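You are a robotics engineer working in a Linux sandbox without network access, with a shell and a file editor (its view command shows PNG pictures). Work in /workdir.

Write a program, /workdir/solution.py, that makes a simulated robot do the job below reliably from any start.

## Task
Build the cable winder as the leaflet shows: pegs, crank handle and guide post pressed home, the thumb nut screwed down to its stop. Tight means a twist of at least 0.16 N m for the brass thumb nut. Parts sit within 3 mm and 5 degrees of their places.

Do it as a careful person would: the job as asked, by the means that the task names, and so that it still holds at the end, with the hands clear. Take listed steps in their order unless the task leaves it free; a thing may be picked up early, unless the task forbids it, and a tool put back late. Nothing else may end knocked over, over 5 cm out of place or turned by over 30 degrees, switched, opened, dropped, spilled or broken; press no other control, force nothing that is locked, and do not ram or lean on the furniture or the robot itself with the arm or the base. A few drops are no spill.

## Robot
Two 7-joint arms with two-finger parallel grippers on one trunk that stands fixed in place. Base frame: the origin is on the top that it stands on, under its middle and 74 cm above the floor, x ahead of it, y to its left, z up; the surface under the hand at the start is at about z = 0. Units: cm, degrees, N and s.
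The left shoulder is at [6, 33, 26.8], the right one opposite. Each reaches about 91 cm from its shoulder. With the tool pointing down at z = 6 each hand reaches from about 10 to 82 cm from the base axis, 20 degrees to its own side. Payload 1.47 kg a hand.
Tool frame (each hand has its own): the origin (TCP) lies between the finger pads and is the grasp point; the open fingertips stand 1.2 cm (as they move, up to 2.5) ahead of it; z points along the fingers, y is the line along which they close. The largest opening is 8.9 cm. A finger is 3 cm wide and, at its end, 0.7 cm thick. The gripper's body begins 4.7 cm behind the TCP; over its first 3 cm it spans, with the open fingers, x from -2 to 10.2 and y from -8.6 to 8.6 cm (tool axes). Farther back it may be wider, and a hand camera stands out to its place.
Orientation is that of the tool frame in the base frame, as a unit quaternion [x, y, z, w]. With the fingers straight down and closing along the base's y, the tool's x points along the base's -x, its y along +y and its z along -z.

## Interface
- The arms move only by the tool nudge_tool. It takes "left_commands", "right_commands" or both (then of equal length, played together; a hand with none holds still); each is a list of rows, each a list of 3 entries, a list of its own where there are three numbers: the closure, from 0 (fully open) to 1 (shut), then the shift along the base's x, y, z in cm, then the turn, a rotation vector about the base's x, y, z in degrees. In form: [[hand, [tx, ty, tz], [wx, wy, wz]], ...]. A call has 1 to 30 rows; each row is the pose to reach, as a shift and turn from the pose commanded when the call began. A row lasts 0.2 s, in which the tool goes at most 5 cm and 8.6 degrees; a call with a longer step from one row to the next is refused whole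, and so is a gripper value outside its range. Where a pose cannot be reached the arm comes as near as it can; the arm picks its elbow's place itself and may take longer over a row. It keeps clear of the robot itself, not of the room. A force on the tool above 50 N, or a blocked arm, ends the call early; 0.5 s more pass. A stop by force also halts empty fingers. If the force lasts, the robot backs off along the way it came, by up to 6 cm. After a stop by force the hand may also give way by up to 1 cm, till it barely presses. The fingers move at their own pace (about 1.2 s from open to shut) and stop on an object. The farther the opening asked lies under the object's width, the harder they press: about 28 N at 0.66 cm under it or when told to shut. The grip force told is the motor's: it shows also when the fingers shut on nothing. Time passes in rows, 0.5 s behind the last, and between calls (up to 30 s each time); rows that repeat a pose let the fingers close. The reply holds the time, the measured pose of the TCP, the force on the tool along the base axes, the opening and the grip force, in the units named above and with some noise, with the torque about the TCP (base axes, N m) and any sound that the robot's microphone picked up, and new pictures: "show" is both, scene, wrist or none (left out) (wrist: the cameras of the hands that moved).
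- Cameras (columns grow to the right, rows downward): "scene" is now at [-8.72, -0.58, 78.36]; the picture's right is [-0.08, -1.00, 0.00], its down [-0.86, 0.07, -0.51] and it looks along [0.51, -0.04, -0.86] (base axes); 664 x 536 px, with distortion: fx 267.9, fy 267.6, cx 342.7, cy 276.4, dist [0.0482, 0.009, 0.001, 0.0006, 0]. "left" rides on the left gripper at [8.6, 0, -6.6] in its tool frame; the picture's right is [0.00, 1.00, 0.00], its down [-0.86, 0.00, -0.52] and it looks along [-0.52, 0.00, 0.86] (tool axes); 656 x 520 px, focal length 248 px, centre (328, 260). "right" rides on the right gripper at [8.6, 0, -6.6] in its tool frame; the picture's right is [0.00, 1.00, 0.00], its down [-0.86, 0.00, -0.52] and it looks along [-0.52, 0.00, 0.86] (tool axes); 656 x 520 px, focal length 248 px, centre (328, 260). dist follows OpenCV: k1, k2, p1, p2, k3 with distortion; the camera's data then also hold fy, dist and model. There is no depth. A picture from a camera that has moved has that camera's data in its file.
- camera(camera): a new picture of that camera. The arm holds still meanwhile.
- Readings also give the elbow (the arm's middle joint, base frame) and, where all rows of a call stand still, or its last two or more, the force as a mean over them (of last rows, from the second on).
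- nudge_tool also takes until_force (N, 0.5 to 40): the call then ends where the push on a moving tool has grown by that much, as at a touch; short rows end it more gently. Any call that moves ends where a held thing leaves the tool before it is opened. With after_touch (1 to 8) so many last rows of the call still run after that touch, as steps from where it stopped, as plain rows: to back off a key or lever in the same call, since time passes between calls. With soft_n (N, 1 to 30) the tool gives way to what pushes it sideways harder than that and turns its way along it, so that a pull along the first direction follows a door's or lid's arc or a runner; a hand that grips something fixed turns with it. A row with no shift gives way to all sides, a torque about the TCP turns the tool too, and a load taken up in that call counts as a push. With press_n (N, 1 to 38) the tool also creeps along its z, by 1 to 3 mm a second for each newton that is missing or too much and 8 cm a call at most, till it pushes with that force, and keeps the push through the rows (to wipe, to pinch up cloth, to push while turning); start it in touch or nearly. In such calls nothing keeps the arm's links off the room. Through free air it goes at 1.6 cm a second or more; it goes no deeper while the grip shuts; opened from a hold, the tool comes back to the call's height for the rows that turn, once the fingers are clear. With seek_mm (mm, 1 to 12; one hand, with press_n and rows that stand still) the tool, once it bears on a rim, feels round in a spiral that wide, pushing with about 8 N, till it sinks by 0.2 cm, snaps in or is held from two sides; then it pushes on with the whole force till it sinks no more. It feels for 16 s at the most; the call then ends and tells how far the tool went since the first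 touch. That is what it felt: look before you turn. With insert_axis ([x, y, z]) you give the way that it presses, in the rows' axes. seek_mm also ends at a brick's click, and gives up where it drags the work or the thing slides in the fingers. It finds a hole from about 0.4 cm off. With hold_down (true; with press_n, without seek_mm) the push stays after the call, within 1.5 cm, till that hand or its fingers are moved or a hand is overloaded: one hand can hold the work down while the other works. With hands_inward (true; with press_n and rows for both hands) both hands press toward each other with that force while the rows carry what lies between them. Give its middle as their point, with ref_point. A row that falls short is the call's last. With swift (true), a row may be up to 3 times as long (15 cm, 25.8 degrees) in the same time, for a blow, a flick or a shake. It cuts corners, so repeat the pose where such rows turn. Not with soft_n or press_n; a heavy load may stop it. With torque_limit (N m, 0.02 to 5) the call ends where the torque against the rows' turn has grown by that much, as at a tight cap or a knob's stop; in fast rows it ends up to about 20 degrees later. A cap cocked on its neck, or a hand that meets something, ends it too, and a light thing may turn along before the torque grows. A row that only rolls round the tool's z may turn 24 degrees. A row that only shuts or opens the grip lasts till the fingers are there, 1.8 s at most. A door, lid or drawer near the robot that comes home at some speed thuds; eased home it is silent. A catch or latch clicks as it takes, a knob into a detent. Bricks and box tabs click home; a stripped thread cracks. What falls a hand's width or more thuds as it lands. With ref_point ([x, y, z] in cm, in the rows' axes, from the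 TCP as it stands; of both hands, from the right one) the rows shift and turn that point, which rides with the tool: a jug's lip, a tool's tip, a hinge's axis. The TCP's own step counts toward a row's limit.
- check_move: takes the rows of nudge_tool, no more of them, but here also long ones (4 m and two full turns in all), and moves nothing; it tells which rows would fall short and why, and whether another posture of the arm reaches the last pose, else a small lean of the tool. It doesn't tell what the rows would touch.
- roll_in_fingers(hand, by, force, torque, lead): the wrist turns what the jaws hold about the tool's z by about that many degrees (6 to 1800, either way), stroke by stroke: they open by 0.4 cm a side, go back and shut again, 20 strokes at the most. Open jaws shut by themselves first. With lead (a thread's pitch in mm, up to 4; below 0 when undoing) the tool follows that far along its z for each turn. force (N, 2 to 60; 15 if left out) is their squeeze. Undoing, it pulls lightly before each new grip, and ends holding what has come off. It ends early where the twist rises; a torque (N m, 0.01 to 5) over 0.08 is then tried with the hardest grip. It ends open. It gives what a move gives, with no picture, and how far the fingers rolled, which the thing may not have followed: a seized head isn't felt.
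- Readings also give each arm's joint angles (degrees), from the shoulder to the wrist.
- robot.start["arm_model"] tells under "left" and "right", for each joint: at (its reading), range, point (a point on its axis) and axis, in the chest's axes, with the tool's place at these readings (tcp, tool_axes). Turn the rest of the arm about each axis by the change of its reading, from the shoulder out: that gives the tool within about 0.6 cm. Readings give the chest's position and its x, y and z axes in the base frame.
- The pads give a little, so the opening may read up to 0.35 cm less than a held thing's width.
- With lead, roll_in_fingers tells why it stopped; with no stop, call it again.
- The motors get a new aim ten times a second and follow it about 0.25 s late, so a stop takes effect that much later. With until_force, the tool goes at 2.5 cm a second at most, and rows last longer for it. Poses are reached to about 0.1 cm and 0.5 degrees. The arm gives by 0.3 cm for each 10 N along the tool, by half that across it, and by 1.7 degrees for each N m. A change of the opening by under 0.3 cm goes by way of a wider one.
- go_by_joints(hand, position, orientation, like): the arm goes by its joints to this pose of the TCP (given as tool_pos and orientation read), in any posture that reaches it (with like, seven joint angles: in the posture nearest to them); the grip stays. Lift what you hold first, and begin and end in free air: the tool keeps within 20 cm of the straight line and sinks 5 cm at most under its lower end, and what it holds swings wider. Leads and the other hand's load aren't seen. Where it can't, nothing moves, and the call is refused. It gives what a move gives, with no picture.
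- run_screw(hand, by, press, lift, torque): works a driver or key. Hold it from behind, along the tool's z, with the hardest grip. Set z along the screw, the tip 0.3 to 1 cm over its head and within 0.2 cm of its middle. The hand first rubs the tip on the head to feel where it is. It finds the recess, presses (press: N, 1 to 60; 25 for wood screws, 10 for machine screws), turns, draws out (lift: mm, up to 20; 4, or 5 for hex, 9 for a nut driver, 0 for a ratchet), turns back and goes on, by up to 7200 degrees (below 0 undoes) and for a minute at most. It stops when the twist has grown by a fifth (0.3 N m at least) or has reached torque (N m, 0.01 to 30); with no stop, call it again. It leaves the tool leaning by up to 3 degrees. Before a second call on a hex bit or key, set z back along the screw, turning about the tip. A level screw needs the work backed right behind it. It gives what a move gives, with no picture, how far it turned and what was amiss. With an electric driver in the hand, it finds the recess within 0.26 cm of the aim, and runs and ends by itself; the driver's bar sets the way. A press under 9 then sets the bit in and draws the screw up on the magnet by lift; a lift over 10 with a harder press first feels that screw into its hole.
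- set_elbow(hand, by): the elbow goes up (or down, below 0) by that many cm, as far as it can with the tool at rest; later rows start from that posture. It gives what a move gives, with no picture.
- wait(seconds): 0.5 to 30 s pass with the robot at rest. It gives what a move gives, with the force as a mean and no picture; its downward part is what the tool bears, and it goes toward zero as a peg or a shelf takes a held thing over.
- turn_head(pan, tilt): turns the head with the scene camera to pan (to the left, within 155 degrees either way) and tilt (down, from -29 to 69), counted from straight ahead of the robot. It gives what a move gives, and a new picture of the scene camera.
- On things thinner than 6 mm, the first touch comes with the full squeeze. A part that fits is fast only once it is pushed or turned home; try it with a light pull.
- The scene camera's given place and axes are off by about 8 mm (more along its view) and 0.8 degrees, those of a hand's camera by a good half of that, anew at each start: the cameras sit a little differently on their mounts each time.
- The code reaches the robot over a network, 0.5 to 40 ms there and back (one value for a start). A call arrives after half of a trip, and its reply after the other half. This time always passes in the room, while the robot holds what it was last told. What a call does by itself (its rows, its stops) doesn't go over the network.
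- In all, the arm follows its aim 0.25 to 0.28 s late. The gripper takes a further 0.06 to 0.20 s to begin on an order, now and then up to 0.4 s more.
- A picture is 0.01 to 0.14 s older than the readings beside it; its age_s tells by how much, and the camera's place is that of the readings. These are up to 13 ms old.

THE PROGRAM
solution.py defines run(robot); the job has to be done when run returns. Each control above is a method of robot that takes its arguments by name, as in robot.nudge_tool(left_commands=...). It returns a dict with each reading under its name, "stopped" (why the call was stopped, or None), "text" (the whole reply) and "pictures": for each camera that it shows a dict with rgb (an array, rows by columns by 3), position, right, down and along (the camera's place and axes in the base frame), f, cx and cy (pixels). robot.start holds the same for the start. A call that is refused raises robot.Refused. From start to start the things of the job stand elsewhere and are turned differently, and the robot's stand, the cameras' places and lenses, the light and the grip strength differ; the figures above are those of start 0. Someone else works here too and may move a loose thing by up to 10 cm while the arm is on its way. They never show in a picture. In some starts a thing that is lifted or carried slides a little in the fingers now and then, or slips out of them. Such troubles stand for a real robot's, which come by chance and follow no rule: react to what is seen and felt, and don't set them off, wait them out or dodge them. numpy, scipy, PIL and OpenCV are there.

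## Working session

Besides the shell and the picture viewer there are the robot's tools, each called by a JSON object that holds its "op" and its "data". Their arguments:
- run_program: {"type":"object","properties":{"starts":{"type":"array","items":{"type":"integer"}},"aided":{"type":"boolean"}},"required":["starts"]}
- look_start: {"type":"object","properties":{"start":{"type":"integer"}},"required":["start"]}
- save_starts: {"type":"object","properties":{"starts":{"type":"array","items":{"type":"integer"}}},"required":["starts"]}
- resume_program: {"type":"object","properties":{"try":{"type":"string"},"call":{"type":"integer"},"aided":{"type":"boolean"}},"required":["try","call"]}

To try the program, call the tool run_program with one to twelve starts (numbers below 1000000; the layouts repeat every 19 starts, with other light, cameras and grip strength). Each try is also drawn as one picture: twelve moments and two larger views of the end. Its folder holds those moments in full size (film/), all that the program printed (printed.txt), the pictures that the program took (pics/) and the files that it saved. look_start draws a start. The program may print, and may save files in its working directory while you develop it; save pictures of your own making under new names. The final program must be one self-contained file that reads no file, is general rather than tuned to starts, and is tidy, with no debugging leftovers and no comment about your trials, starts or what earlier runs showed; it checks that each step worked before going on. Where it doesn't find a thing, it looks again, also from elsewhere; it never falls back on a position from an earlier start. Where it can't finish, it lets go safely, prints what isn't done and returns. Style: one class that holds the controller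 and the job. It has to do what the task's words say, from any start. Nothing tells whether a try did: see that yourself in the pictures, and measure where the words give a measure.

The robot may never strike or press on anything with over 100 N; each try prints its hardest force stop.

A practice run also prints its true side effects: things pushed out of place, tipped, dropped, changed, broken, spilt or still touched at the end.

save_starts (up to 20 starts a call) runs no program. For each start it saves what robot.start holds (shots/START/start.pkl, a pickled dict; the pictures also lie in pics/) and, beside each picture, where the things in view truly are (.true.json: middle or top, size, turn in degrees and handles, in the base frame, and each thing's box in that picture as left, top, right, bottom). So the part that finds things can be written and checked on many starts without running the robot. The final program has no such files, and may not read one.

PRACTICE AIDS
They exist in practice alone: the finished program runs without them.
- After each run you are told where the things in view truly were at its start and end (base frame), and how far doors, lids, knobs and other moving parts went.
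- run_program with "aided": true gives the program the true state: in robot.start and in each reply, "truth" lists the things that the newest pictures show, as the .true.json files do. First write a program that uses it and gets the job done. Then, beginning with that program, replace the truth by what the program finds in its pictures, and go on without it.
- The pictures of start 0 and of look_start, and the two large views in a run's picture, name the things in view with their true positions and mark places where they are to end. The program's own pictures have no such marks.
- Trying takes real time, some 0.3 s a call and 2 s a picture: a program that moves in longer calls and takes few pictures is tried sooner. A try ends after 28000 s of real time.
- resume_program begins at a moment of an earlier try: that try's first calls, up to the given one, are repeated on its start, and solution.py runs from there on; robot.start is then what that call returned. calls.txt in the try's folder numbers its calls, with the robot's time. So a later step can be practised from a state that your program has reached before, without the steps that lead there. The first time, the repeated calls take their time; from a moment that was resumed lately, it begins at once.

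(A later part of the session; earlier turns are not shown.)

View /workdir/v/mont.png

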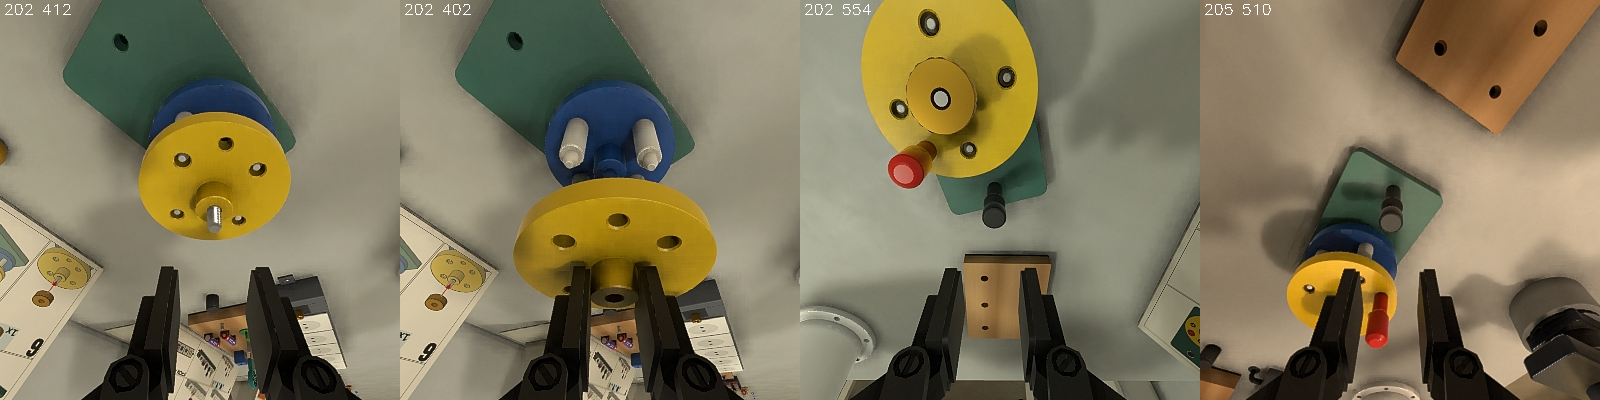

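{"op": "run_program", "data": {"starts": [212,213,214,215,216,217,218,4242,86420,135791,555555,987654]}}

```text
start 212: the program ran to its end; ended at 741 s after 332 calls; force stops 0; side effects: none; picture: runs/036_start212/film.png
truly, at the start (base frame, cm): winder foot middle [23.4, 1.5, 5.8], turned 176.0 degrees; orange bearing ring middle [43.0, -0.2, 0.6], turned 53.0 degrees; blue disc middle [16.6, 17.3, 1.6], turned 8.0 degrees; yellow disc middle [35.9, 23.0, 1.3], turned -115.0 degrees; winding peg middle [9.8, -10.9, 2.7], turned -130.0 degrees; winding peg middle [34.3, -3.1, 2.7], turned -18.0 degrees; winding peg middle [15.2, -9.5, 2.7], turned 14.0 degrees; winding peg middle [28.5, 9.7, 2.7], turned -58.0 degrees; brass thumb nut middle [40.0, -26.1, 0.7], turned 173.0 degrees; red crank handle middle [44.3, -14.7, 2.7], turned 132.0 degrees; black guide post middle [29.7, -25.8, 0.9], turned -7.0 degrees; cable winder leaflet middle [57.4, 1.0, 13.3], turned -90.0 degrees; peg block middle [30.9, -14.9, 0.9], turned -87.0 degrees; light switch rocker middle [68.5, -42.0, 45.3], turned to 7.0 degrees (shut -7.0, open 7.0); black fuse cap middle [36.5, 33.5, 1.3], turned 90.0 degrees
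truly, at the end (base frame, cm): winder foot middle [23.5, 1.5, 5.8], turned 176.0 degrees; blue disc middle [25.9, 1.3, 4.6], turned -4.0 degrees; yellow disc middle [25.9, 1.3, 8.9], turned 177.0 degrees; winding peg middle [28.9, 1.1, 5.9], turned -101.0 degrees; winding peg middle [25.7, -1.7, 5.9], turned -24.0 degrees; winding peg middle [26.1, 4.3, 5.9], turned 12.0 degrees; winding peg middle [22.9, 1.5, 5.9], turned -93.0 degrees; brass thumb nut middle [25.9, 1.3, 10.9], turned -143.0 degrees; red crank handle middle [23.6, 3.8, 10.4], turned -167.0 degrees; black guide post middle [17.6, 1.9, 4.2], turned 13.0 degrees; silver battery charger middle [34.8, 56.0, 3.4], turned 90.0 degrees; green blanking plug middle [34.8, 47.0, 2.4], turned 90.0 degrees; purple cell middle [38.9, 46.5, 3.5], turned -90.0 degrees; plug block middle [37.8, 61.0, 1.8], turned -90.0 degrees; purple cell middle [42.7, 46.5, 3.5], turned 90.0 degrees; ceramic fuse middle [37.8, 40.5, 2.0], turned 90.0 degrees
truly, parts that move: light switch rocker turns from -7 (shut) to 7 (open) degrees: 7 at the start, 7 to 7 on the way, 7 at the end
The ring is mounted.
The blue is mounted.
The peg is mounted.
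The peg is mounted.
The peg is mounted.
The peg is mounted.
The yellow is mounted.
The nut is mounted.
The handle is mounted.
The post is mounted.
The cable winder is built.

start 213: the program ran to its end; ended at 694 s after 326 calls; force stops 0; side effects: none; picture: runs/036_start213/film.png
truly, at the start (base frame, cm): winder foot middle [25.1, 1.1, 5.8], turned -100.0 degrees; orange bearing ring middle [46.2, 2.9, 0.6], turned -130.0 degrees; blue disc middle [26.1, 23.3, 1.6], turned 0.0 degrees; yellow disc middle [43.4, 13.3, 1.3], turned 123.0 degrees; winding peg middle [36.8, -3.4, 2.7], turned 94.0 degrees; winding peg middle [23.2, -36.9, 2.7], turned -179.0 degrees; winding peg middle [43.4, -4.6, 2.7], turned 159.0 degrees; winding peg middle [13.1, -8.9, 2.7], turned -87.0 degrees; brass thumb nut middle [17.8, -12.9, 0.7], turned 176.0 degrees; red crank handle middle [13.2, -15.4, 2.7], turned -4.0 degrees; black guide post middle [45.8, -24.6, 3.6], turned -134.0 degrees; cable winder leaflet middle [62.3, 0.7, 13.3], turned -92.0 degrees; black fuse cap middle [41.5, 33.5, 1.3], turned 90.0 degrees; peg block middle [31.5, -19.5, 0.9], turned -90.0 degrees; ceramic fuse middle [42.8, 40.5, 2.0], turned 90.0 degrees
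truly, at the end (base frame, cm): winder foot middle [25.1, 1.1, 5.8], turned -100.0 degrees; blue disc middle [25.6, 3.5, 4.6], turned -8.0 degrees; yellow disc middle [25.6, 3.5, 8.9], turned -99.0 degrees; winding peg middle [25.1, 0.5, 5.9], turned 84.0 degrees; winding peg middle [22.6, 3.9, 5.9], turned -65.0 degrees; winding peg middle [28.6, 3.0, 5.9], turned 152.0 degrees; winding peg middle [26.0, 6.5, 5.9], turned -93.0 degrees; brass thumb nut middle [25.5, 3.4, 10.9], turned -160.0 degrees; red crank handle middle [22.8, 1.5, 10.4], turned 13.0 degrees; black guide post middle [24.1, -4.8, 4.2], turned -83.0 degrees; silver battery charger middle [39.8, 56.0, 3.4], turned 90.0 degrees; green blanking plug middle [39.8, 47.0, 2.4], turned 90.0 degrees; purple cell middle [43.9, 46.5, 3.5], turned -90.0 degrees; plug block middle [42.8, 61.0, 1.8], turned -90.0 degrees; purple cell middle [47.7, 46.5, 3.5], turned 90.0 degrees; black fuse cap middle [41.5, 33.5, 1.3], turned 90.0 degrees
The ring is mounted.
The blue is mounted.
The peg is mounted.
The peg is mounted.
The peg is mounted.
The peg is mounted.
The yellow is mounted.
The nut is mounted.
The handle is mounted.
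The post is mounted.
The cable winder is built.

start 214: the program ran to its end; ended at 804 s after 366 calls; force stops 0; side effects: none; picture: runs/036_start214/film.png
truly, at the start (base frame, cm): winder foot middle [21.0, -36.2, 5.8], turned 180.0 degrees; orange bearing ring middle [36.6, -41.6, 0.6], turned -46.0 degrees; blue disc middle [14.5, -17.8, 1.6], turned -147.0 degrees; yellow disc middle [33.0, -13.9, 1.3], turned -179.0 degrees; winding peg middle [35.0, -21.6, 2.7], turned 160.0 degrees; winding peg middle [39.1, -36.1, 2.7], turned -45.0 degrees; winding peg middle [9.7, -59.7, 2.7], turned -35.0 degrees; winding peg middle [35.8, -29.9, 2.7], turned 9.0 degrees; brass thumb nut middle [45.7, -45.7, 0.7], turned 129.0 degrees; red crank handle middle [48.2, -33.3, 2.7], turned 176.0 degrees; black guide post middle [18.4, -44.8, 3.6], turned -148.0 degrees; black fuse cap middle [41.5, -1.5, 1.3], turned 90.0 degrees; ceramic fuse middle [42.8, 5.5, 2.0], turned 90.0 degrees; purple cell middle [43.9, 11.5, 3.5], turned -90.0 degrees; green blanking plug middle [39.8, 12.0, 2.4], turned 90.0 degrees; purple cell middle [47.7, 11.5, 3.5], turned 90.0 degrees
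truly, at the end (base frame, cm): winder foot middle [24.0, -37.3, 5.8], turned -176.0 degrees; orange bearing ring middle [26.4, -37.2, 2.4], turned -49.0 degrees; blue disc middle [26.5, -37.2, 4.6], turned -178.0 degrees; yellow disc middle [26.5, -37.2, 8.9], turned -177.0 degrees; winding peg middle [23.5, -37.3, 5.9], turned 117.0 degrees; winding peg middle [26.6, -40.2, 5.9], turned -61.0 degrees; winding peg middle [29.5, -37.1, 5.9], turned -4.0 degrees; brass thumb nut middle [26.4, -37.2, 10.9], turned 127.0 degrees; red crank handle middle [23.9, -34.9, 10.4], turned -179.0 degrees; black guide post middle [18.1, -37.7, 4.2], turned -133.0 degrees; peg block middle [31.5, -54.5, 0.9], turned -90.0 degrees; small parts block middle [33.0, 64.5, 1.0], turned -90.0 degrees; cable winder leaflet middle [61.3, -39.3, 13.3], turned -93.0 degrees; battery case middle [29.5, 88.0, 1.1], turned -90.0 degrees; plug block middle [42.8, 26.0, 1.8], turned -90.0 degrees; orange case lid middle [42.0, 88.0, 0.9], turned -90.0 degrees
The ring is mounted.
The blue is mounted.
The peg is mounted.
The peg is mounted.
The peg is mounted.
The peg is mounted.
The yellow is mounted.
The nut is mounted.
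The handle is mounted.
The post is mounted.
The cable winder is built.

start 215: the program ran to its end; ended at 719 s after 327 calls; force stops 0; side effects: none; picture: runs/036_start215/film.png
truly, at the start (base frame, cm): winder foot middle [25.6, 2.2, 5.8], turned 130.0 degrees; orange bearing ring middle [43.3, -1.3, 0.6], turned -176.0 degrees; blue disc middle [27.5, 24.4, 1.6], turned 161.0 degrees; yellow disc middle [41.8, 23.7, 1.3], turned -98.0 degrees; winding peg middle [39.3, -8.4, 2.7], turned -41.0 degrees; winding peg middle [43.8, -9.6, 2.7], turned 138.0 degrees; winding peg middle [37.3, -0.4, 2.7], turned 111.0 degrees; winding peg middle [41.6, -26.8, 2.7], turned 161.0 degrees; brass thumb nut middle [41.0, 10.7, 0.7], turned 171.0 degrees; red crank handle middle [47.8, -15.0, 2.7], turned -100.0 degrees; black guide post middle [22.9, -10.8, 3.6], turned 76.0 degrees; black fuse cap middle [41.5, 33.5, 1.3], turned 90.0 degrees; ceramic fuse middle [42.8, 40.5, 2.0], turned 90.0 degrees; purple cell middle [43.9, 46.5, 3.5], turned -90.0 degrees; purple cell middle [47.7, 46.5, 3.5], turned 90.0 degrees; green blanking plug middle [39.8, 47.0, 2.4], turned 90.0 degrees
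truly, at the end (base frame, cm): winder foot middle [25.6, 2.2, 5.8], turned 129.0 degrees; blue disc middle [27.1, 0.3, 4.6], turned 130.0 degrees; yellow disc middle [27.1, 0.3, 8.9], turned 129.0 degrees; winding peg middle [29.4, 2.2, 5.9], turned -28.0 degrees; winding peg middle [24.8, -1.6, 5.9], turned 114.0 degrees; winding peg middle [29.0, -2.0, 5.9], turned 93.0 degrees; winding peg middle [25.2, 2.6, 5.9], turned -154.0 degrees; brass thumb nut middle [27.1, 0.3, 10.9], turned 152.0 degrees; red crank handle middle [27.4, 3.7, 10.4], turned -60.0 degrees; black guide post middle [21.8, 6.9, 4.2], turned 85.0 degrees; silver battery charger middle [39.8, 56.0, 3.4], turned 90.0 degrees; green blanking plug middle [39.8, 47.0, 2.4], turned 90.0 degrees; purple cell middle [43.9, 46.5, 3.5], turned -90.0 degrees; plug block middle [42.8, 61.0, 1.8], turned -90.0 degrees; purple cell middle [47.7, 46.5, 3.5], turned 90.0 degrees; black fuse cap middle [41.5, 33.5, 1.3], turned 90.0 degrees
The ring is mounted.
The blue is mounted.
The peg is mounted.
The peg is mounted.
The peg is mounted.
The peg is mounted.
The yellow is mounted.
The nut is mounted.
The handle is mounted.
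The post is mounted.
The cable winder is built.

start 216: the program ran to its end; ended at 706 s after 329 calls; force stops 0; side effects: none; picture: runs/036_start216/film.png
truly, at the start (base frame, cm): winder foot middle [29.8, 2.1, 5.8], turned -89.0 degrees; orange bearing ring middle [38.8, 1.1, 0.6], turned 131.0 degrees; blue disc middle [18.8, 19.1, 1.6], turned -73.0 degrees; yellow disc middle [34.6, 20.0, 1.3], turned -33.0 degrees; winding peg middle [38.7, -13.1, 2.7], turned 131.0 degrees; winding peg middle [2.3, -11.3, 2.7], turned 179.0 degrees; winding peg middle [34.6, -25.8, 2.7], turned -31.0 degrees; winding peg middle [38.0, -5.5, 2.7], turned -174.0 degrees; brass thumb nut middle [43.7, -7.6, 0.7], turned -72.0 degrees; red crank handle middle [13.5, -2.1, 2.7], turned 173.0 degrees; black guide post middle [9.1, -9.9, 3.6], turned 161.0 degrees; peg block middle [26.5, -19.5, 0.9], turned -90.0 degrees; cable winder leaflet middle [57.7, -9.6, 13.3], turned -89.0 degrees; black fuse cap middle [36.5, 33.5, 1.3], turned 90.0 degrees
truly, at the end (base frame, cm): winder foot middle [29.8, 2.2, 5.8], turned -89.0 degrees; blue disc middle [29.8, 4.6, 4.6], turned -88.0 degrees; yellow disc middle [29.8, 4.6, 8.9], turned -89.0 degrees; winding peg middle [26.8, 4.5, 5.9], turned 115.0 degrees; winding peg middle [32.8, 4.7, 5.9], turned -133.0 degrees; winding peg middle [29.9, 1.6, 5.9], turned -174.0 degrees; brass thumb nut middle [29.8, 4.6, 10.9], turned -76.0 degrees; red crank handle middle [27.4, 2.1, 10.4], turned -164.0 degrees; black guide post middle [30.0, -3.9, 4.2], turned -165.0 degrees; silver battery charger middle [34.8, 56.0, 3.4], turned 90.0 degrees; green blanking plug middle [34.8, 47.0, 2.4],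 turned 90.0 degrees; purple cell middle [38.9, 46.5, 3.5], turned -90.0 degrees; plug block middle [37.8, 61.0, 1.8], turned -90.0 degrees; purple cell middle [42.7, 46.5, 3.5], turned 90.0 degrees; ceramic fuse middle [37.8, 40.5, 2.0], turned 90.0 degrees; charging bar leaflet middle [57.8, 59.0, 13.3], turned -90.0 degrees
The ring is mounted.
The blue is mounted.
The peg is mounted.
The peg is mounted.
The peg is mounted.
The peg is mounted.
The yellow is mounted.
The nut is mounted.
The handle is mounted.
The post is mounted.
The cable winder is built.

start 217: the program ran to its end; ended at 710 s after 329 calls; force stops 0; side effects: none; picture: runs/036_start217/film.png
truly, at the start (base frame, cm): winder foot middle [24.4, 1.9, 5.8], turned -83.0 degrees; orange bearing ring middle [36.0, -11.0, 0.6], turned -154.0 degrees; blue disc middle [18.0, 20.5, 1.6], turned 42.0 degrees; yellow disc middle [35.0, 22.6, 1.3], turned 137.0 degrees; winding peg middle [38.9, 4.1, 2.7], turned 89.0 degrees; winding peg middle [41.3, -23.8, 2.7], turned 86.0 degrees; winding peg middle [9.3, 4.4, 2.7], turned 159.0 degrees; winding peg middle [43.1, -14.9, 2.7], turned -85.0 degrees; brass thumb nut middle [10.2, -10.6, 0.7], turned 87.0 degrees; red crank handle middle [14.5, -14.2, 2.7], turned -118.0 degrees; black guide post middle [20.8, -30.7, 3.6], turned 140.0 degrees; cable winder leaflet middle [57.2, 0.7, 13.3], turned -91.0 degrees; peg block middle [26.5, -19.5, 0.9], turned -90.0 degrees; black fuse cap middle [36.5, 33.5, 1.3], turned 90.0 degrees; ceramic fuse middle [37.8, 40.5, 2.0], turned 90.0 degrees
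truly, at the end (base frame, cm): winder foot middle [24.4, 1.9, 5.8], turned -83.0 degrees; blue disc middle [24.1, 4.3, 4.6], turned 6.0 degrees; yellow disc middle [24.1, 4.3, 8.9], turned -84.0 degrees; winding peg middle [24.5, 1.3, 5.9], turned 63.0 degrees; winding peg middle [23.8, 7.3, 5.9], turned 138.0 degrees; winding peg middle [21.1, 4.0, 5.9], turned -71.0 degrees; winding peg middle [27.1, 4.6, 5.9], turned -53.0 degrees; brass thumb nut middle [24.1, 4.3, 10.9], turned 112.0 degrees; red crank handle middle [21.9, 1.6, 10.4], turned -99.0 degrees; black guide post middle [25.1, -4.1, 4.2], turned 101.0 degrees; silver battery charger middle [34.8, 56.0, 3.4], turned 90.0 degrees; green blanking plug middle [34.8, 47.0, 2.4], turned 90.0 degrees; purple cell middle [38.9, 46.5, 3.5], turned -90.0 degrees; plug block middle [37.8, 61.0, 1.8], turned -90.0 degrees; purple cell middle [42.7, 46.5, 3.5], turned 90.0 degrees; charging bar leaflet middle [57.8, 59.0, 13.3], turned -90.0 degrees
The ring is mounted.
The blue is mounted.
The peg is mounted.
The peg is mounted.
The peg is mounted.
The peg is mounted.
The yellow is mounted.
The nut is mounted.
The handle is mounted.
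The post is mounted.
The cable winder is built.

start 218: the program ran to its end; ended at 1666 s after 746 calls; force stops 0; side effects: none; picture: runs/036_start218/film.png
truly, at the start (base frame, cm): winder foot middle [12.9, 2.8, 5.8], turned -98.0 degrees; orange bearing ring middle [35.5, -12.2, 0.6], turned 77.0 degrees; blue disc middle [41.9, 5.2, 1.6], turned 29.0 degrees; yellow disc middle [29.4, 18.2, 1.3], turned 173.0 degrees; winding peg middle [29.5, -12.7, 2.7], turned 21.0 degrees; winding peg middle [48.6, -13.5, 2.7], turned -56.0 degrees; winding peg middle [49.0, -19.2, 2.7], turned -99.0 degrees; winding peg middle [11.1, -16.7, 2.7], turned 168.0 degrees; brass thumb nut middle [46.4, -31.4, 0.7], turned -82.0 degrees; red crank handle middle [17.2, -13.7, 2.7], turned -133.0 degrees; black guide post middle [23.1, -12.2, 3.6], turned -40.0 degrees; peg block middle [31.5, -24.5, 0.9], turned -90.0 degrees; cable winder leaflet middle [61.9, -8.8, 13.3], turned -89.0 degrees; light switch rocker middle [73.5, -47.0, 45.3], turned to 7.0 degrees (shut -7.0, open 7.0); black fuse cap middle [41.5, 28.5, 1.3], turned 90.0 degrees; ceramic fuse middle [42.8, 35.5, 2.0], turned 90.0 degrees
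truly, at the end (base frame, cm): winder foot middle [12.9, 2.8, 5.8], turned -98.0 degrees; orange bearing ring middle [35.5, -12.2, 0.6], turned 77.0 degrees; blue disc middle [41.9, 5.2, 1.6], turned 29.0 degrees; yellow disc middle [29.4, 18.2, 1.3], turned 173.0 degrees; winding peg middle [29.5, -12.7, 2.7], turned 21.0 degrees; winding peg middle [48.6, -13.5, 2.7], turned -56.0 degrees; winding peg middle [49.0, -19.2, 2.7], turned -99.0 degrees; winding peg middle [11.1, -16.7, 2.7], turned 168.0 degrees; brass thumb nut middle [46.4, -31.4, 0.7], turned -82.0 degrees; red crank handle middle [17.2, -13.7, 2.7], turned -133.0 degrees; black guide post middle [23.1, -12.2, 3.6], turned -40.0 degrees; silver battery charger middle [39.8, 51.0, 3.4], turned 90.0 degrees; plug block middle [42.8, 56.0, 1.8], turned -90.0 degrees; green blanking plug middle [39.8, 42.0, 2.4], turned 90.0 degrees; purple cell middle [43.9, 41.5, 3.5], turned -90.0 degrees; purple cell middle [47.7, 41.5, 3.5], turned 90.0 degrees
truly, parts that move: light switch rocker turns from -7 (shut) to 7 (open) degrees: 7 at the start, 7 to 7 on the way, 7 at the end
Trouble: the ring isn't where it was.
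Trouble: the winder isn't seen.
Trouble: the winder isn't seen.
Trouble: the winder isn't seen.
Trouble: the winder isn't seen.
Trouble: the winder isn't seen.
Trouble: the winder isn't seen.
Trouble: the winder isn't seen.
Trouble: the winder isn't seen.
Trouble: the winder isn't seen.
Trouble: the winder isn't seen.
Trouble: the winder isn't seen.
Not done: ring, blue, peg, peg, peg, peg, yellow, nut, handle, post

start 4242: the program ran to its end; ended at 763 s after 366 calls; force stops 0; side effects: none; picture: runs/036_start4242/film.png
truly, at the start (base frame, cm): winder foot middle [21.0, -36.2, 5.8], turned 180.0 degrees; orange bearing ring middle [36.6, -41.6, 0.6], turned -46.0 degrees; blue disc middle [14.5, -17.8, 1.6], turned -147.0 degrees; yellow disc middle [33.0, -13.9, 1.3], turned -179.0 degrees; winding peg middle [35.0, -21.6, 2.7], turned 160.0 degrees; winding peg middle [39.1, -36.1, 2.7], turned -45.0 degrees; winding peg middle [9.7, -59.7, 2.7], turned -35.0 degrees; winding peg middle [35.8, -29.9, 2.7], turned 9.0 degrees; brass thumb nut middle [45.7, -45.7, 0.7], turned 129.0 degrees; red crank handle middle [48.2, -33.3, 2.7], turned 176.0 degrees; black guide post middle [18.4, -44.8, 3.6], turned -148.0 degrees; purple cell middle [47.7, 11.5, 3.5], turned 90.0 degrees; ceramic fuse middle [42.8, 5.5, 2.0], turned 90.0 degrees; purple cell middle [43.9, 11.5, 3.5], turned -90.0 degrees; black fuse cap middle [41.5, -1.5, 1.3], turned 90.0 degrees; green blanking plug middle [39.8, 12.0, 2.4], turned 90.0 degrees
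truly, at the end (base frame, cm): winder foot middle [24.3, -36.9, 5.8], turned 176.0 degrees; orange bearing ring middle [26.7, -37.0, 2.4], turned -53.0 degrees; blue disc middle [26.7, -37.1, 4.6], turned 178.0 degrees; yellow disc middle [26.7, -37.1, 8.9], turned 177.0 degrees; winding peg middle [23.7, -36.9, 5.9], turned 125.0 degrees; winding peg middle [26.6, -40.1, 5.9], turned -64.0 degrees; winding peg middle [29.7, -37.2, 5.9], turned -7.0 degrees; brass thumb nut middle [26.6, -37.0, 10.9], turned 134.0 degrees; red crank handle middle [24.4, -34.6, 10.4], turned 174.0 degrees; black guide post middle [18.3, -36.5, 4.2], turned -123.0 degrees; peg block middle [31.5, -54.5, 0.9], turned -90.0 degrees; small parts block middle [33.0, 64.5, 1.0], turned -90.0 degrees; cable winder leaflet middle [61.3, -39.3, 13.3], turned -93.0 degrees; battery case middle [29.5, 88.0, 1.1], turned -90.0 degrees; plug block middle [42.8, 26.0, 1.8], turned -90.0 degrees; orange case lid middle [42.0, 88.0, 0.9], turned -90.0 degrees
The ring is mounted.
The blue is mounted.
The peg is mounted.
The peg is mounted.
The peg is mounted.
The peg is mounted.
The yellow is mounted.
The nut is mounted.
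The handle is mounted.
The post is mounted.
The cable winder is built.

start 86420: the program ran to its end; ended at 720 s after 327 calls; force stops 0; side effects: none; picture: runs/036_start86420/film.png
truly, at the start (base frame, cm): winder foot middle [24.4, 1.9, 5.8], turned -83.0 degrees; orange bearing ring middle [36.0, -11.0, 0.6], turned -154.0 degrees; blue disc middle [18.0, 20.5, 1.6], turned 42.0 degrees; yellow disc middle [35.0, 22.6, 1.3], turned 137.0 degrees; winding peg middle [38.9, 4.1, 2.7], turned 89.0 degrees; winding peg middle [41.3, -23.9, 2.7], turned 86.0 degrees; winding peg middle [9.3, 4.4, 2.7], turned 159.0 degrees; winding peg middle [43.1, -14.9, 2.7], turned -85.0 degrees; brass thumb nut middle [10.2, -10.6, 0.7], turned 87.0 degrees; red crank handle middle [14.5, -14.2, 2.7], turned -118.0 degrees; black guide post middle [20.8, -30.7, 3.6], turned 140.0 degrees; cable winder leaflet middle [57.2, 0.7, 13.3], turned -91.0 degrees; black fuse cap middle [36.5, 33.5, 1.3], turned 90.0 degrees; peg block middle [26.5, -19.5, 0.9], turned -90.0 degrees; ceramic fuse middle [37.8, 40.5, 2.0], turned 90.0 degrees; purple cell middle [38.9, 46.5, 3.5], turned -90.0 degrees
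truly, at the end (base frame, cm): winder foot middle [24.4, 1.9, 5.8], turned -83.0 degrees; blue disc middle [24.1, 4.3, 4.6], turned 7.0 degrees; yellow disc middle [24.1, 4.3, 8.9], turned -83.0 degrees; winding peg middle [24.4, 1.3, 5.9], turned 67.0 degrees; winding peg middle [23.7, 7.3, 5.9], turned 137.0 degrees; winding peg middle [21.1, 4.0, 5.9], turned -84.0 degrees; winding peg middle [27.1, 4.7, 5.9], turned -51.0 degrees; brass thumb nut middle [24.1, 4.3, 10.9], turned 87.0 degrees; red crank handle middle [22.0, 1.6, 10.4], turned -99.0 degrees; black guide post middle [25.1, -4.1, 4.2], turned 102.0 degrees; silver battery charger middle [34.8, 56.0, 3.4], turned 90.0 degrees; green blanking plug middle [34.8, 47.0, 2.4], turned 90.0 degrees; purple cell middle [38.9, 46.5, 3.5], turned -90.0 degrees; plug block middle [37.8, 61.0, 1.8], turned -90.0 degrees; purple cell middle [42.7, 46.5, 3.5], turned 90.0 degrees; charging bar leaflet middle [57.9, 59.0, 13.3], turned -90.0 degrees
The ring is mounted.
The blue is mounted.
The peg is mounted.
The peg is mounted.
The peg is mounted.
The peg is mounted.
The yellow is mounted.
The nut is mounted.
The handle is mounted.
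The post is mounted.
The cable winder is built.

start 135791: the program ran to its end; ended at 887 s after 430 calls; force stops 0; side effects: none; picture: runs/036_start135791/film.png
truly, at the start (base frame, cm): winder foot middle [30.2, -0.7, 5.8], turned -162.0 degrees; orange bearing ring middle [31.5, 14.5, 0.6], turned 67.0 degrees; blue disc middle [12.5, 17.1, 1.6], turned 75.0 degrees; yellow disc middle [35.9, 23.9, 1.3], turned -85.0 degrees; winding peg middle [39.9, -12.0, 2.7], turned 16.0 degrees; winding peg middle [26.6, -30.0, 2.7], turned 139.0 degrees; winding peg middle [49.8, -23.8, 2.7], turned 106.0 degrees; winding peg middle [33.1, -9.9, 0.7], turned 1.0 degrees; brass thumb nut middle [44.4, -3.9, 0.7], turned -95.0 degrees; red crank handle middle [16.5, -18.1, 2.7], turned -90.0 degrees; black guide post middle [15.4, -21.8, 3.6], turned -178.0 degrees; cable winder leaflet middle [61.3, 6.1, 13.3], turned -95.0 degrees; light switch rocker middle [73.5, -42.0, 45.3], turned to 7.0 degrees (shut -7.0, open 7.0); peg block middle [31.5, -19.5, 0.9], turned -90.0 degrees; black fuse cap middle [41.5, 33.5, 1.3], turned 90.0 degrees
truly, at the end (base frame, cm): winder foot middle [30.2, -0.7, 5.8], turned -162.0 degrees; blue disc middle [32.5, 0.0, 4.6], turned 110.0 degrees; yellow disc middle [32.5, 0.0, 8.9], turned -161.0 degrees; winding peg middle [29.7, -1.1, 5.9], turned 14.0 degrees; winding peg middle [33.6, -2.9, 5.9], turned 140.0 degrees; winding peg middle [35.4, 1.0, 5.9], turned -169.0 degrees; brass thumb nut middle [32.5, 0.0, 10.9], turned -95.0 degrees; red crank handle middle [29.5, 1.4, 10.4], turned -21.0 degrees; black guide post middle [24.5, -2.5, 4.2], turned -85.0 degrees; silver battery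 charger middle [39.8, 56.0, 3.4], turned 90.0 degrees; green blanking plug middle [39.8, 47.0, 2.4], turned 90.0 degrees; purple cell middle [43.9, 46.5, 3.5], turned -90.0 degrees; plug block middle [42.8, 61.0, 1.8], turned -90.0 degrees; purple cell middle [47.7, 46.5, 3.5], turned 90.0 degrees; ceramic fuse middle [42.8, 40.5, 2.0], turned 90.0 degrees; black fuse cap middle [41.5, 33.5, 1.3], turned 90.0 degrees
truly, parts that move: light switch rocker turns from -7 (shut) to 7 (open) degrees: 7 at the start, 7 to 7 on the way, 7 at the end
The ring is mounted.
The blue is mounted.
The peg is mounted.
Trouble: the right hand was stopped in row 10 (right hand): the held thing left the tool; the commanded pose is now the measured one.
The peg is mounted.
The peg is mounted.
The peg is mounted.
The yellow is mounted.
The nut is mounted.
The handle is mounted.
The post is mounted.
The cable winder is built.

start 555555: the program ran to its end; ended at 692 s after 322 calls; force stops 0; side effects: none; picture: runs/036_start555555/film.png
truly, at the start (base frame, cm): winder foot middle [28.7, -5.0, 5.8], turned -87.0 degrees; orange bearing ring middle [42.8, 4.7, 0.6], turned 150.0 degrees; blue disc middle [30.4, 16.2, 1.6], turned -64.0 degrees; yellow disc middle [44.5, 16.7, 1.3], turned -114.0 degrees; winding peg middle [19.5, -11.9, 2.7], turned 143.0 degrees; winding peg middle [22.6, -18.5, 2.7], turned -18.0 degrees; winding peg middle [16.4, -27.0, 2.7], turned -59.0 degrees; winding peg middle [11.4, -15.8, 2.7], turned -50.0 degrees; brass thumb nut middle [40.6, -7.4, 0.7], turned 14.0 degrees; red crank handle middle [41.2, -21.4, 2.7], turned -143.0 degrees; black guide post middle [41.6, -15.5, 3.6], turned 165.0 degrees; cable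 winder leaflet middle [62.4, -4.0, 13.3], turned -90.0 degrees; black fuse cap middle [41.5, 28.5, 1.3], turned 90.0 degrees; peg block middle [31.5, -24.5, 0.9], turned -90.0 degrees; ceramic fuse middle [42.8, 35.5, 2.0], turned 90.0 degrees; light switch rocker middle [73.5, -47.0, 45.3], turned to 7.0 degrees (shut -7.0, open 7.0)
truly, at the end (base frame, cm): winder foot middle [28.7, -5.0, 5.8], turned -87.0 degrees; blue disc middle [28.6, -2.6, 4.6], turned -88.0 degrees; yellow disc middle [28.6, -2.6, 8.9], turned -88.0 degrees; winding peg middle [28.7, -5.6, 5.9], turned 160.0 degrees; winding peg middle [31.6, -2.4, 5.9], turned 3.0 degrees; winding peg middle [28.5, 0.4, 5.9], turned -26.0 degrees; winding peg middle [25.6, -2.7, 5.9], turned -50.0 degrees; brass thumb nut middle [28.6, -2.6, 10.9], turned 34.0 degrees; red crank handle middle [26.3, -5.0, 10.4], turned -140.0 degrees; black guide post middle [29.0, -11.0, 4.2], turned -177.0 degrees; silver battery charger middle [39.8, 51.0, 3.4], turned 90.0 degrees; plug block middle [42.8, 56.0, 1.8], turned -90.0 degrees; green blanking plug middle [39.8, 42.0, 2.4], turned 90.0 degrees; purple cell middle [43.9, 41.5, 3.5], turned -90.0 degrees; purple cell middle [47.7, 41.5, 3.5], turned 90.0 degrees; ceramic fuse middle [42.8, 35.5, 2.0], turned 90.0 degrees
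truly, parts that move: light switch rocker turns from -7 (shut) to 7 (open) degrees: 7 at the start, 7 to 7 on the way, 7 at the end
The ring is mounted.
The blue is mounted.
The peg is mounted.
The peg is mounted.
The peg is mounted.
The peg is mounted.
The yellow is mounted.
The nut is mounted.
The handle is mounted.
The post is mounted.
The cable winder is built.

start 987654: the program ran to its end; ended at 719 s after 335 calls; force stops 0; side effects: none; picture: runs/036_start987654/film.png
truly, at the start (base frame, cm): winder foot middle [26.3, 2.1, 5.8], turned -89.0 degrees; orange bearing ring middle [15.6, -2.9, 0.6], turned 60.0 degrees; blue disc middle [9.8, 19.9, 1.6], turned 58.0 degrees; yellow disc middle [29.6, 20.6, 1.3], turned 115.0 degrees; winding peg middle [34.2, -6.8, 2.7], turned 165.0 degrees; winding peg middle [27.7, -29.8, 0.7], turned -179.0 degrees; winding peg middle [8.6, -18.7, 2.7], turned -176.0 degrees; winding peg middle [14.1, -15.4, 2.7], turned -161.0 degrees; brass thumb nut middle [35.8, -1.5, 0.7], turned 72.0 degrees; red crank handle middle [40.1, -18.8, 2.7], turned 42.0 degrees; black guide post middle [7.9, -5.0, 3.6], turned -58.0 degrees; cable winder leaflet middle [56.7, 2.8, 13.3], turned -90.0 degrees; peg block middle [26.5, -19.5, 0.9], turned -90.0 degrees; black fuse cap middle [36.5, 33.5, 1.3], turned 90.0 degrees; ceramic fuse middle [37.8, 40.5, 2.0], turned 90.0 degrees; purple cell middle [38.9, 46.5, 3.5], turned -90.0 degrees
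truly, at the end (base frame, cm): winder foot middle [26.3, 2.1, 5.8], turned -89.0 degrees; blue disc middle [26.3, 4.5, 4.6], turned 91.0 degrees; yellow disc middle [26.3, 4.5, 8.9], turned -89.0 degrees; winding peg middle [29.3, 4.6, 5.9], turned 170.0 degrees; winding peg middle [23.3, 4.5, 5.9], turned -36.0 degrees; winding peg middle [26.3, 7.5, 5.9], turned 138.0 degrees; winding peg middle [26.3, 1.5, 5.9], turned -147.0 degrees; brass thumb nut middle [26.3, 4.5, 10.9], turned 87.0 degrees; red crank handle middle [23.9, 2.1, 10.4], turned 87.0 degrees; black guide post middle [26.4, -3.9, 4.2], turned -88.0 degrees; silver battery charger middle [34.8, 56.0, 3.4], turned 90.0 degrees; green blanking plug middle [34.8, 47.0, 2.4], turned 90.0 degrees; purple cell middle [38.9, 46.5, 3.5], turned -90.0 degrees; plug block middle [37.8, 61.0, 1.8], turned -90.0 degrees; purple cell middle [42.7, 46.5, 3.5], turned 90.0 degrees; charging bar leaflet middle [57.8, 59.0, 13.3], turned -90.0 degrees
The ring is mounted.
The blue is mounted.
The peg is mounted.
The peg is mounted.
The peg is mounted.
The peg is mounted.
The yellow is mounted.
The nut is mounted.
The handle is mounted.
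The post is mounted.
The cable winder is built.
```

View /workdir/runs/036_start218/film.png

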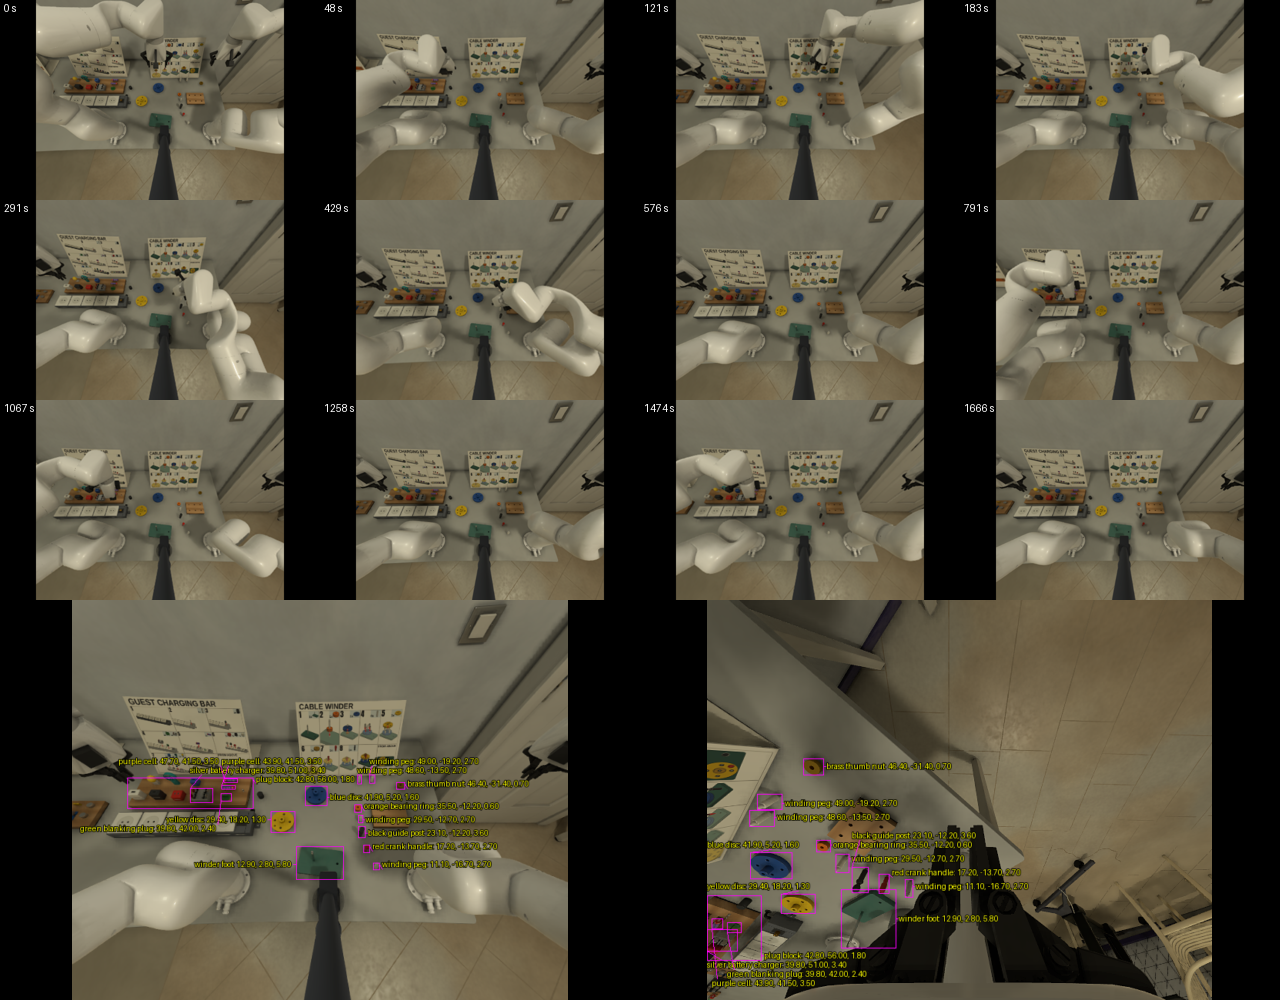

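```bash
cd /workdir; ls runs/036_start218/pics | head -60; cat runs/036_start218/pics/$(ls runs/036_start218/pics | grep json | sed -n 4p); head -40 runs/036_start218/calls.txt; cat src/p2_find.py | sed -n 1,175p
```

```text
000_left.json
000_left.png
000_right.json
000_right.png
000_scene.json
000_scene.png
016_right.json
016_right.png
026_left.json
026_left.png
030_left.json
030_left.png
033_left.json
033_left.png
037_left.json
037_left.png
041_left.json
041_left.png
046_left.json
046_left.png
050_left.json
050_left.png
054_left.json
054_left.png
061_right.json
061_right.png
066_right.json
066_right.png
069_right.json
069_right.png
073_right.json
073_right.png
078_right.json
078_right.png
085_right.json
085_right.png
088_right.json
088_right.png
092_right.json
092_right.png
095_right.json
095_right.png
102_left.json
102_left.png
105_left.json
105_left.png
109_left.json
109_left.png
112_left.json
112_left.png
116_left.json
116_left.png
120_left.json
120_left.png
124_left.json
124_left.png
128_left.json
128_left.png
133_right.json
133_right.png
{"position": [29.0, -28.4, 31.09], "right": [-0.9887, -0.1494, 0.0021], "down": [-0.1385, 0.922, 0.3615], "along": [-0.056, 0.3572, -0.9324], "f": 248.4, "cx": 328.0, "cy": 260.0, "age_s": 0.026}1 1.2 s nudge_tool
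2 1.9 s nudge_tool
3 3.0 s nudge_tool
4 3.8 s nudge_tool
5 4.1 s check_move
6 8.7 s nudge_tool
7 12.8 s nudge_tool
8 12.8 s check_move
9 12.8 s check_move
10 12.8 s check_move
11 12.9 s check_move
12 18.0 s nudge_tool
13 18.8 s set_elbow
14 19.6 s nudge_tool
15 19.6 s check_move
16 21.3 s nudge_tool
17 25.4 s go_by_joints
18 28.0 s nudge_tool
19 28.1 s check_move
20 33.8 s nudge_tool
21 37.9 s nudge_tool
22 38.7 s nudge_tool
23 38.7 s check_move
24 42.4 s nudge_tool
25 43.2 s nudge_tool
26 43.2 s check_move
27 47.4 s nudge_tool
28 48.1 s nudge_tool
29 48.1 s check_move
30 52.3 s nudge_tool
31 53.0 s nudge_tool
32 83.0 s check_move
33 85.4 s nudge_tool
34 86.1 s nudge_tool
35 86.1 s check_move
36 90.7 s nudge_tool
37 94.6 s nudge_tool
38 95.3 s nudge_tool
39 95.4 s check_move
40 98.7 s nudge_tool
from p1_vision import *


# ---------------------------------------------------------------------------- finding things

# Colours against the table's, as the mean and spread of log brightness, log red/green and log green/blue.
TONE = {
    "table": ((0, 0, 0), (.3, .05, .06)),
    "foot": ((-.32, -.34, .03), (.45, .15, .12)),
    "block": ((-.06, .21, .32), (.4, .08, .13)),
    "blue": ((-.53, -.45, -.59), (.5, .28, .25)),
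    "yellow": ((-.2, .15, 1.4), (.5, .1, .5)),
    "ring": ((-.31, .56, .76), (.5, .16, .45)),
    "nut": ((-.5, .23, 1.0), (.6, .12, .45)),
    "peg": ((.05, 0, 0), (.4, .09, .1)),
    "handle": ((-.95, 1.15, .17), (.6, .4, .35)),
    "post": ((-1.41, 0, .05), (.5, .18, .22)),
}
CELL = .5
AREA = np.stack(np.meshgrid(np.arange(-6, 72, CELL), np.arange(-68, 58, CELL), 0., indexing="ij"), -1)[:, :, 0]
UNDER_ROBOT = np.any([np.linalg.norm(AREA[..., :2] - base[:2], axis=-1) < 7 for base in (UP, *SHOULDER.values())], 0)


def prepared(view):
    """A view with its colours taken against the table's, and with the strength and direction of its edges."""
    table = AREA[20:104:3, 20:-20:3].reshape(-1, 3)
    table = table[in_sight(view, table)]
    white = np.median(sample(view.image, project(view, table)), 0) if len(table) else view.image.mean((0, 1))
    logs = np.log(view.image / white + .03).astype(np.float32)
    view.tone = np.dstack([logs.mean(2), logs[..., 0] - logs[..., 1], logs[..., 1] - logs[..., 2]])
    soft = cv2.GaussianBlur(np.log(view.image + 25), (0, 0), .6)
    across, down = (cv2.Sobel(soft, -1, *order, scale=1 / 8) for order in ((1, 0), (0, 1)))
    products = np.dstack([np.mean(a * b, 2) for a, b in ((across, across), (across, down), (down, down))])
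    view.tensor = cv2.GaussianBlur(products, (0, 0), 1)
    view.busy = cv2.GaussianBlur(np.minimum(np.sqrt(products[..., 0] + products[..., 2]) / .02, 1) ** 2, (0, 0), 4)
    view.table_seen = in_sight(view, AREA.reshape(-1, 3) + UP).reshape(AREA.shape[:2])
    return view


def likeness(view, kind, points):
    """How well the colours at some points suit a kind of thing, from 0 to 1."""
    mean, spread = TONE[kind]
    return np.exp(-.5 * np.sum(((sample(view.tone, project(view, points)) - mean) / spread) ** 2, -1))


def busyness(view, points):
    """How rich in edges a picture is round some points, from 0 to 1."""
    return sample(view.busy, project(view, points))


def edginess(view, points, tangents):
    """How clearly edges run through some points along the given directions, from -1 to 1."""
    spots = project(view, points)
    x, y = np.moveaxis(unit(project(view, points + .01 * tangents) - spots), -1, 0)
    xx, xy, yy = np.moveaxis(sample(view.tensor, spots), -1, 0)
    along = xx * x * x + 2 * xy * x * y + yy * y * y
    return (xx + yy - 2 * along) / (xx + yy + .008 ** 2)


def from_above(views, measure):
    """A measure over the table's cells, as the mean of the views that show them, the nearer counting more."""
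    weights = [view.table_seen * (30 / np.linalg.norm(AREA - view.eye, axis=-1)) ** 2 for view in views]
    return sum(weight * measure(view) for weight, view in zip(weights, views)) / (sum(weights) + .05)


def flat_scores(views, kind, height=0):
    """How well a plate or a disc suits each cell of the table, for each of its turns."""
    likely = from_above(views, lambda view: likeness(view, kind, AREA + (height + FACE[kind]) * UP))
    patch = AREA[:57, :57] - AREA[28, 28] + .5 * UP
    scores = []
    for yaw in range(0, 360 if kind in PLATE else 1, 5):
        shape = inside(body(kind, [0, 0, 0], turn([0, 0, yaw])), patch).astype(np.float32)
        border = cv2.dilate(shape, np.ones((5, 5))) - shape
        scores.append(cv2.filter2D(likely, -1, shape / shape.sum() - border / border.sum()))
    return np.array(scores)


def rough_flat(views, kind, riders=()):
    """The rough place of a plate or a disc on the table, helped by the discs that ride on it; or None."""
    scores = flat_scores(views, kind) + sum(flat_scores(views, rider.kind, rider.z) for rider in riders)
    yaw, *cell = np.unravel_index(scores.argmax(), scores.shape)
    return body(kind, AREA[tuple(cell)], turn(5 * yaw * UP)) if scores.max() > .15 else None


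def turned_to_holes(views, thing):
    """A plate or a disc, turned the way in which the pictures show its holes best."""
    ways = [turned(thing, angle * thing.rot[:, 2]) for angle in range(0, 360, 180 if thing.kind in PLATE else 2)]
    points, tangents, _ = map(np.concatenate, zip(*[circle(*hole, 12) for hole in HOLES[thing.kind]]))
    points = np.concatenate([way.pos + points @ way.rot.T for way in ways])
    tangents = np.concatenate([tangents @ way.rot.T for way in ways])
    scores = sum(edginess(view, points, tangents) * in_sight(view, points) / np.sum((thing.pos - view.eye) ** 2)
                 for view in views)
    return ways[scores.reshape(len(ways), -1).sum(1).argmax()]


def fit_mounts(views, flats, start):
    """Fit corrections of the hand cameras' mounts, and the flat things' places, to all views together.

    The result holds the corrections and the share of edges found, each for both hands.
    """
    def corrections(x):
        return {"left": start["left"] + x[:6], "right": start["right"] + x[6:12]}

    def corrected(x):
        return [mounted(view, corrections(x)[view.hand]) for view in views]

    def placed(x):
        return [shifted(flat, np.insert(change, 2, 0)) for flat, change in zip(flats, x[12:].reshape(-1, 3))]

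    spread = 2 * MOUNT_SPREAD + len(flats) * [.5, .5, 4]
    for reaches in (16, 12, 8, 5, 3, 2), (6, 4, 3, 2, 1.5, 1.5):
        result = fit(lambda x: list(product(corrected(x), placed(x))), spread, reaches)
        start, flats = corrections(result.x), [turned_to_holes(corrected(result.x), flat) for flat in placed(result.x)]
    hands = np.repeat([view.hand for view in views], len(flats))
    shares = {hand: np.average(result.shares, weights=result.counts * (hands == hand) + 1e-6) for hand in SIDE}
    return Record(corrections=start, shares=shares)


def refined(views, thing, others=(), play=.3, reaches=(4, 3, 2, 1.5), propped=False):
    """A body slid and turned on its support till it suits the pictures; it carries the fit's share.

    One that is propped up on something may also rise and tip.
    """
    def moved(x):
        return shifted(turned(turned(thing, thing.rot[:, :2] @ x[4:]), x[3] * UP), [*x[:3], 0])

    round_one = thing.kind in SMALL
    spin = 4 * (not round_one or abs(thing.rot[2, 2]) < .99)
    spread = np.maximum([play, play, .4 * propped, spin, 8 * (propped and not round_one), 8 * propped], 1e-3)
    result = fit(lambda x: list(product(views, [moved(x)])), spread, reaches, lambda x: others)
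    return Record(**vars(moved(result.x)), share=result.share, count=result.counts.sum())


def footprint(thing):
    """The table's cells under a plate or a disc."""
    return inside(thing, AREA + (thing.pos[2] + .5) * UP)


def around(things, margin):
    """The table's cells within a margin of some things."""
    cells = np.zeros(AREA.shape[:2], bool)
    for thing in things:
        cells[tuple(cell_of(surface(thing)).T)] = True
    return distance_transform_edt(~cells) * CELL <= margin


def cell_of(points):
    return np.clip(np.round((points - AREA[0, 0])[..., :2] / CELL).astype(int), 0, np.array(AREA.shape[:2]) - 1)


def surface(thing):
    """Points that cover a body closely."""
    points = []
    if thing.kind in PROFILE:
        corners = np.array(PROFILE[thing.kind], float)
        for start, end in zip(corners, corners[1:]):
            for radius, z in np.linspace(start, end, int(2 + np.linalg.norm(end - start) / .5)):
                points.append(circle(0, 0, z, radius, int(6 + 12 * radius))[0])
    if thing.kind in PLATE:
        low, high, half, top, _ = PLATE[thing.kind]
        points.append(list(product(np.linspace(low, high, 33), np.linspace(-half, half, 22), [top])))
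    return thing.pos + np.concatenate(points) @ thing.rot.T


def clutter_heights(views, known):
    """A guess at the height of all that is neither table nor a known thing: the wider, the taller."""
    coloured = (from_above(views, lambda view: likeness(view, "table", AREA) ** .5) < .2) & ~around(known, .8)
    plain = from_above(views, lambda view: (likeness(view, "table", AREA) > .05) * (busyness(view, AREA) < .4))
    wide = cv2.GaussianBlur(np.maximum(plain, around(known, 2)), (0, 0), 2 / CELL) < .45
    backdrop = cv2.morphologyEx(np.uint8(wide & (AREA[..., 0] > 40)), cv2.MORPH_OPEN, np.ones((5, 31)))
    wide |= np.maximum.accumulate(backdrop) > 0
    return np.maximum(3 * coloured, wide * (1 + 1.4 * CELL * distance_transform_edt(wide)))


def colour_match(view, kind, middles):
```

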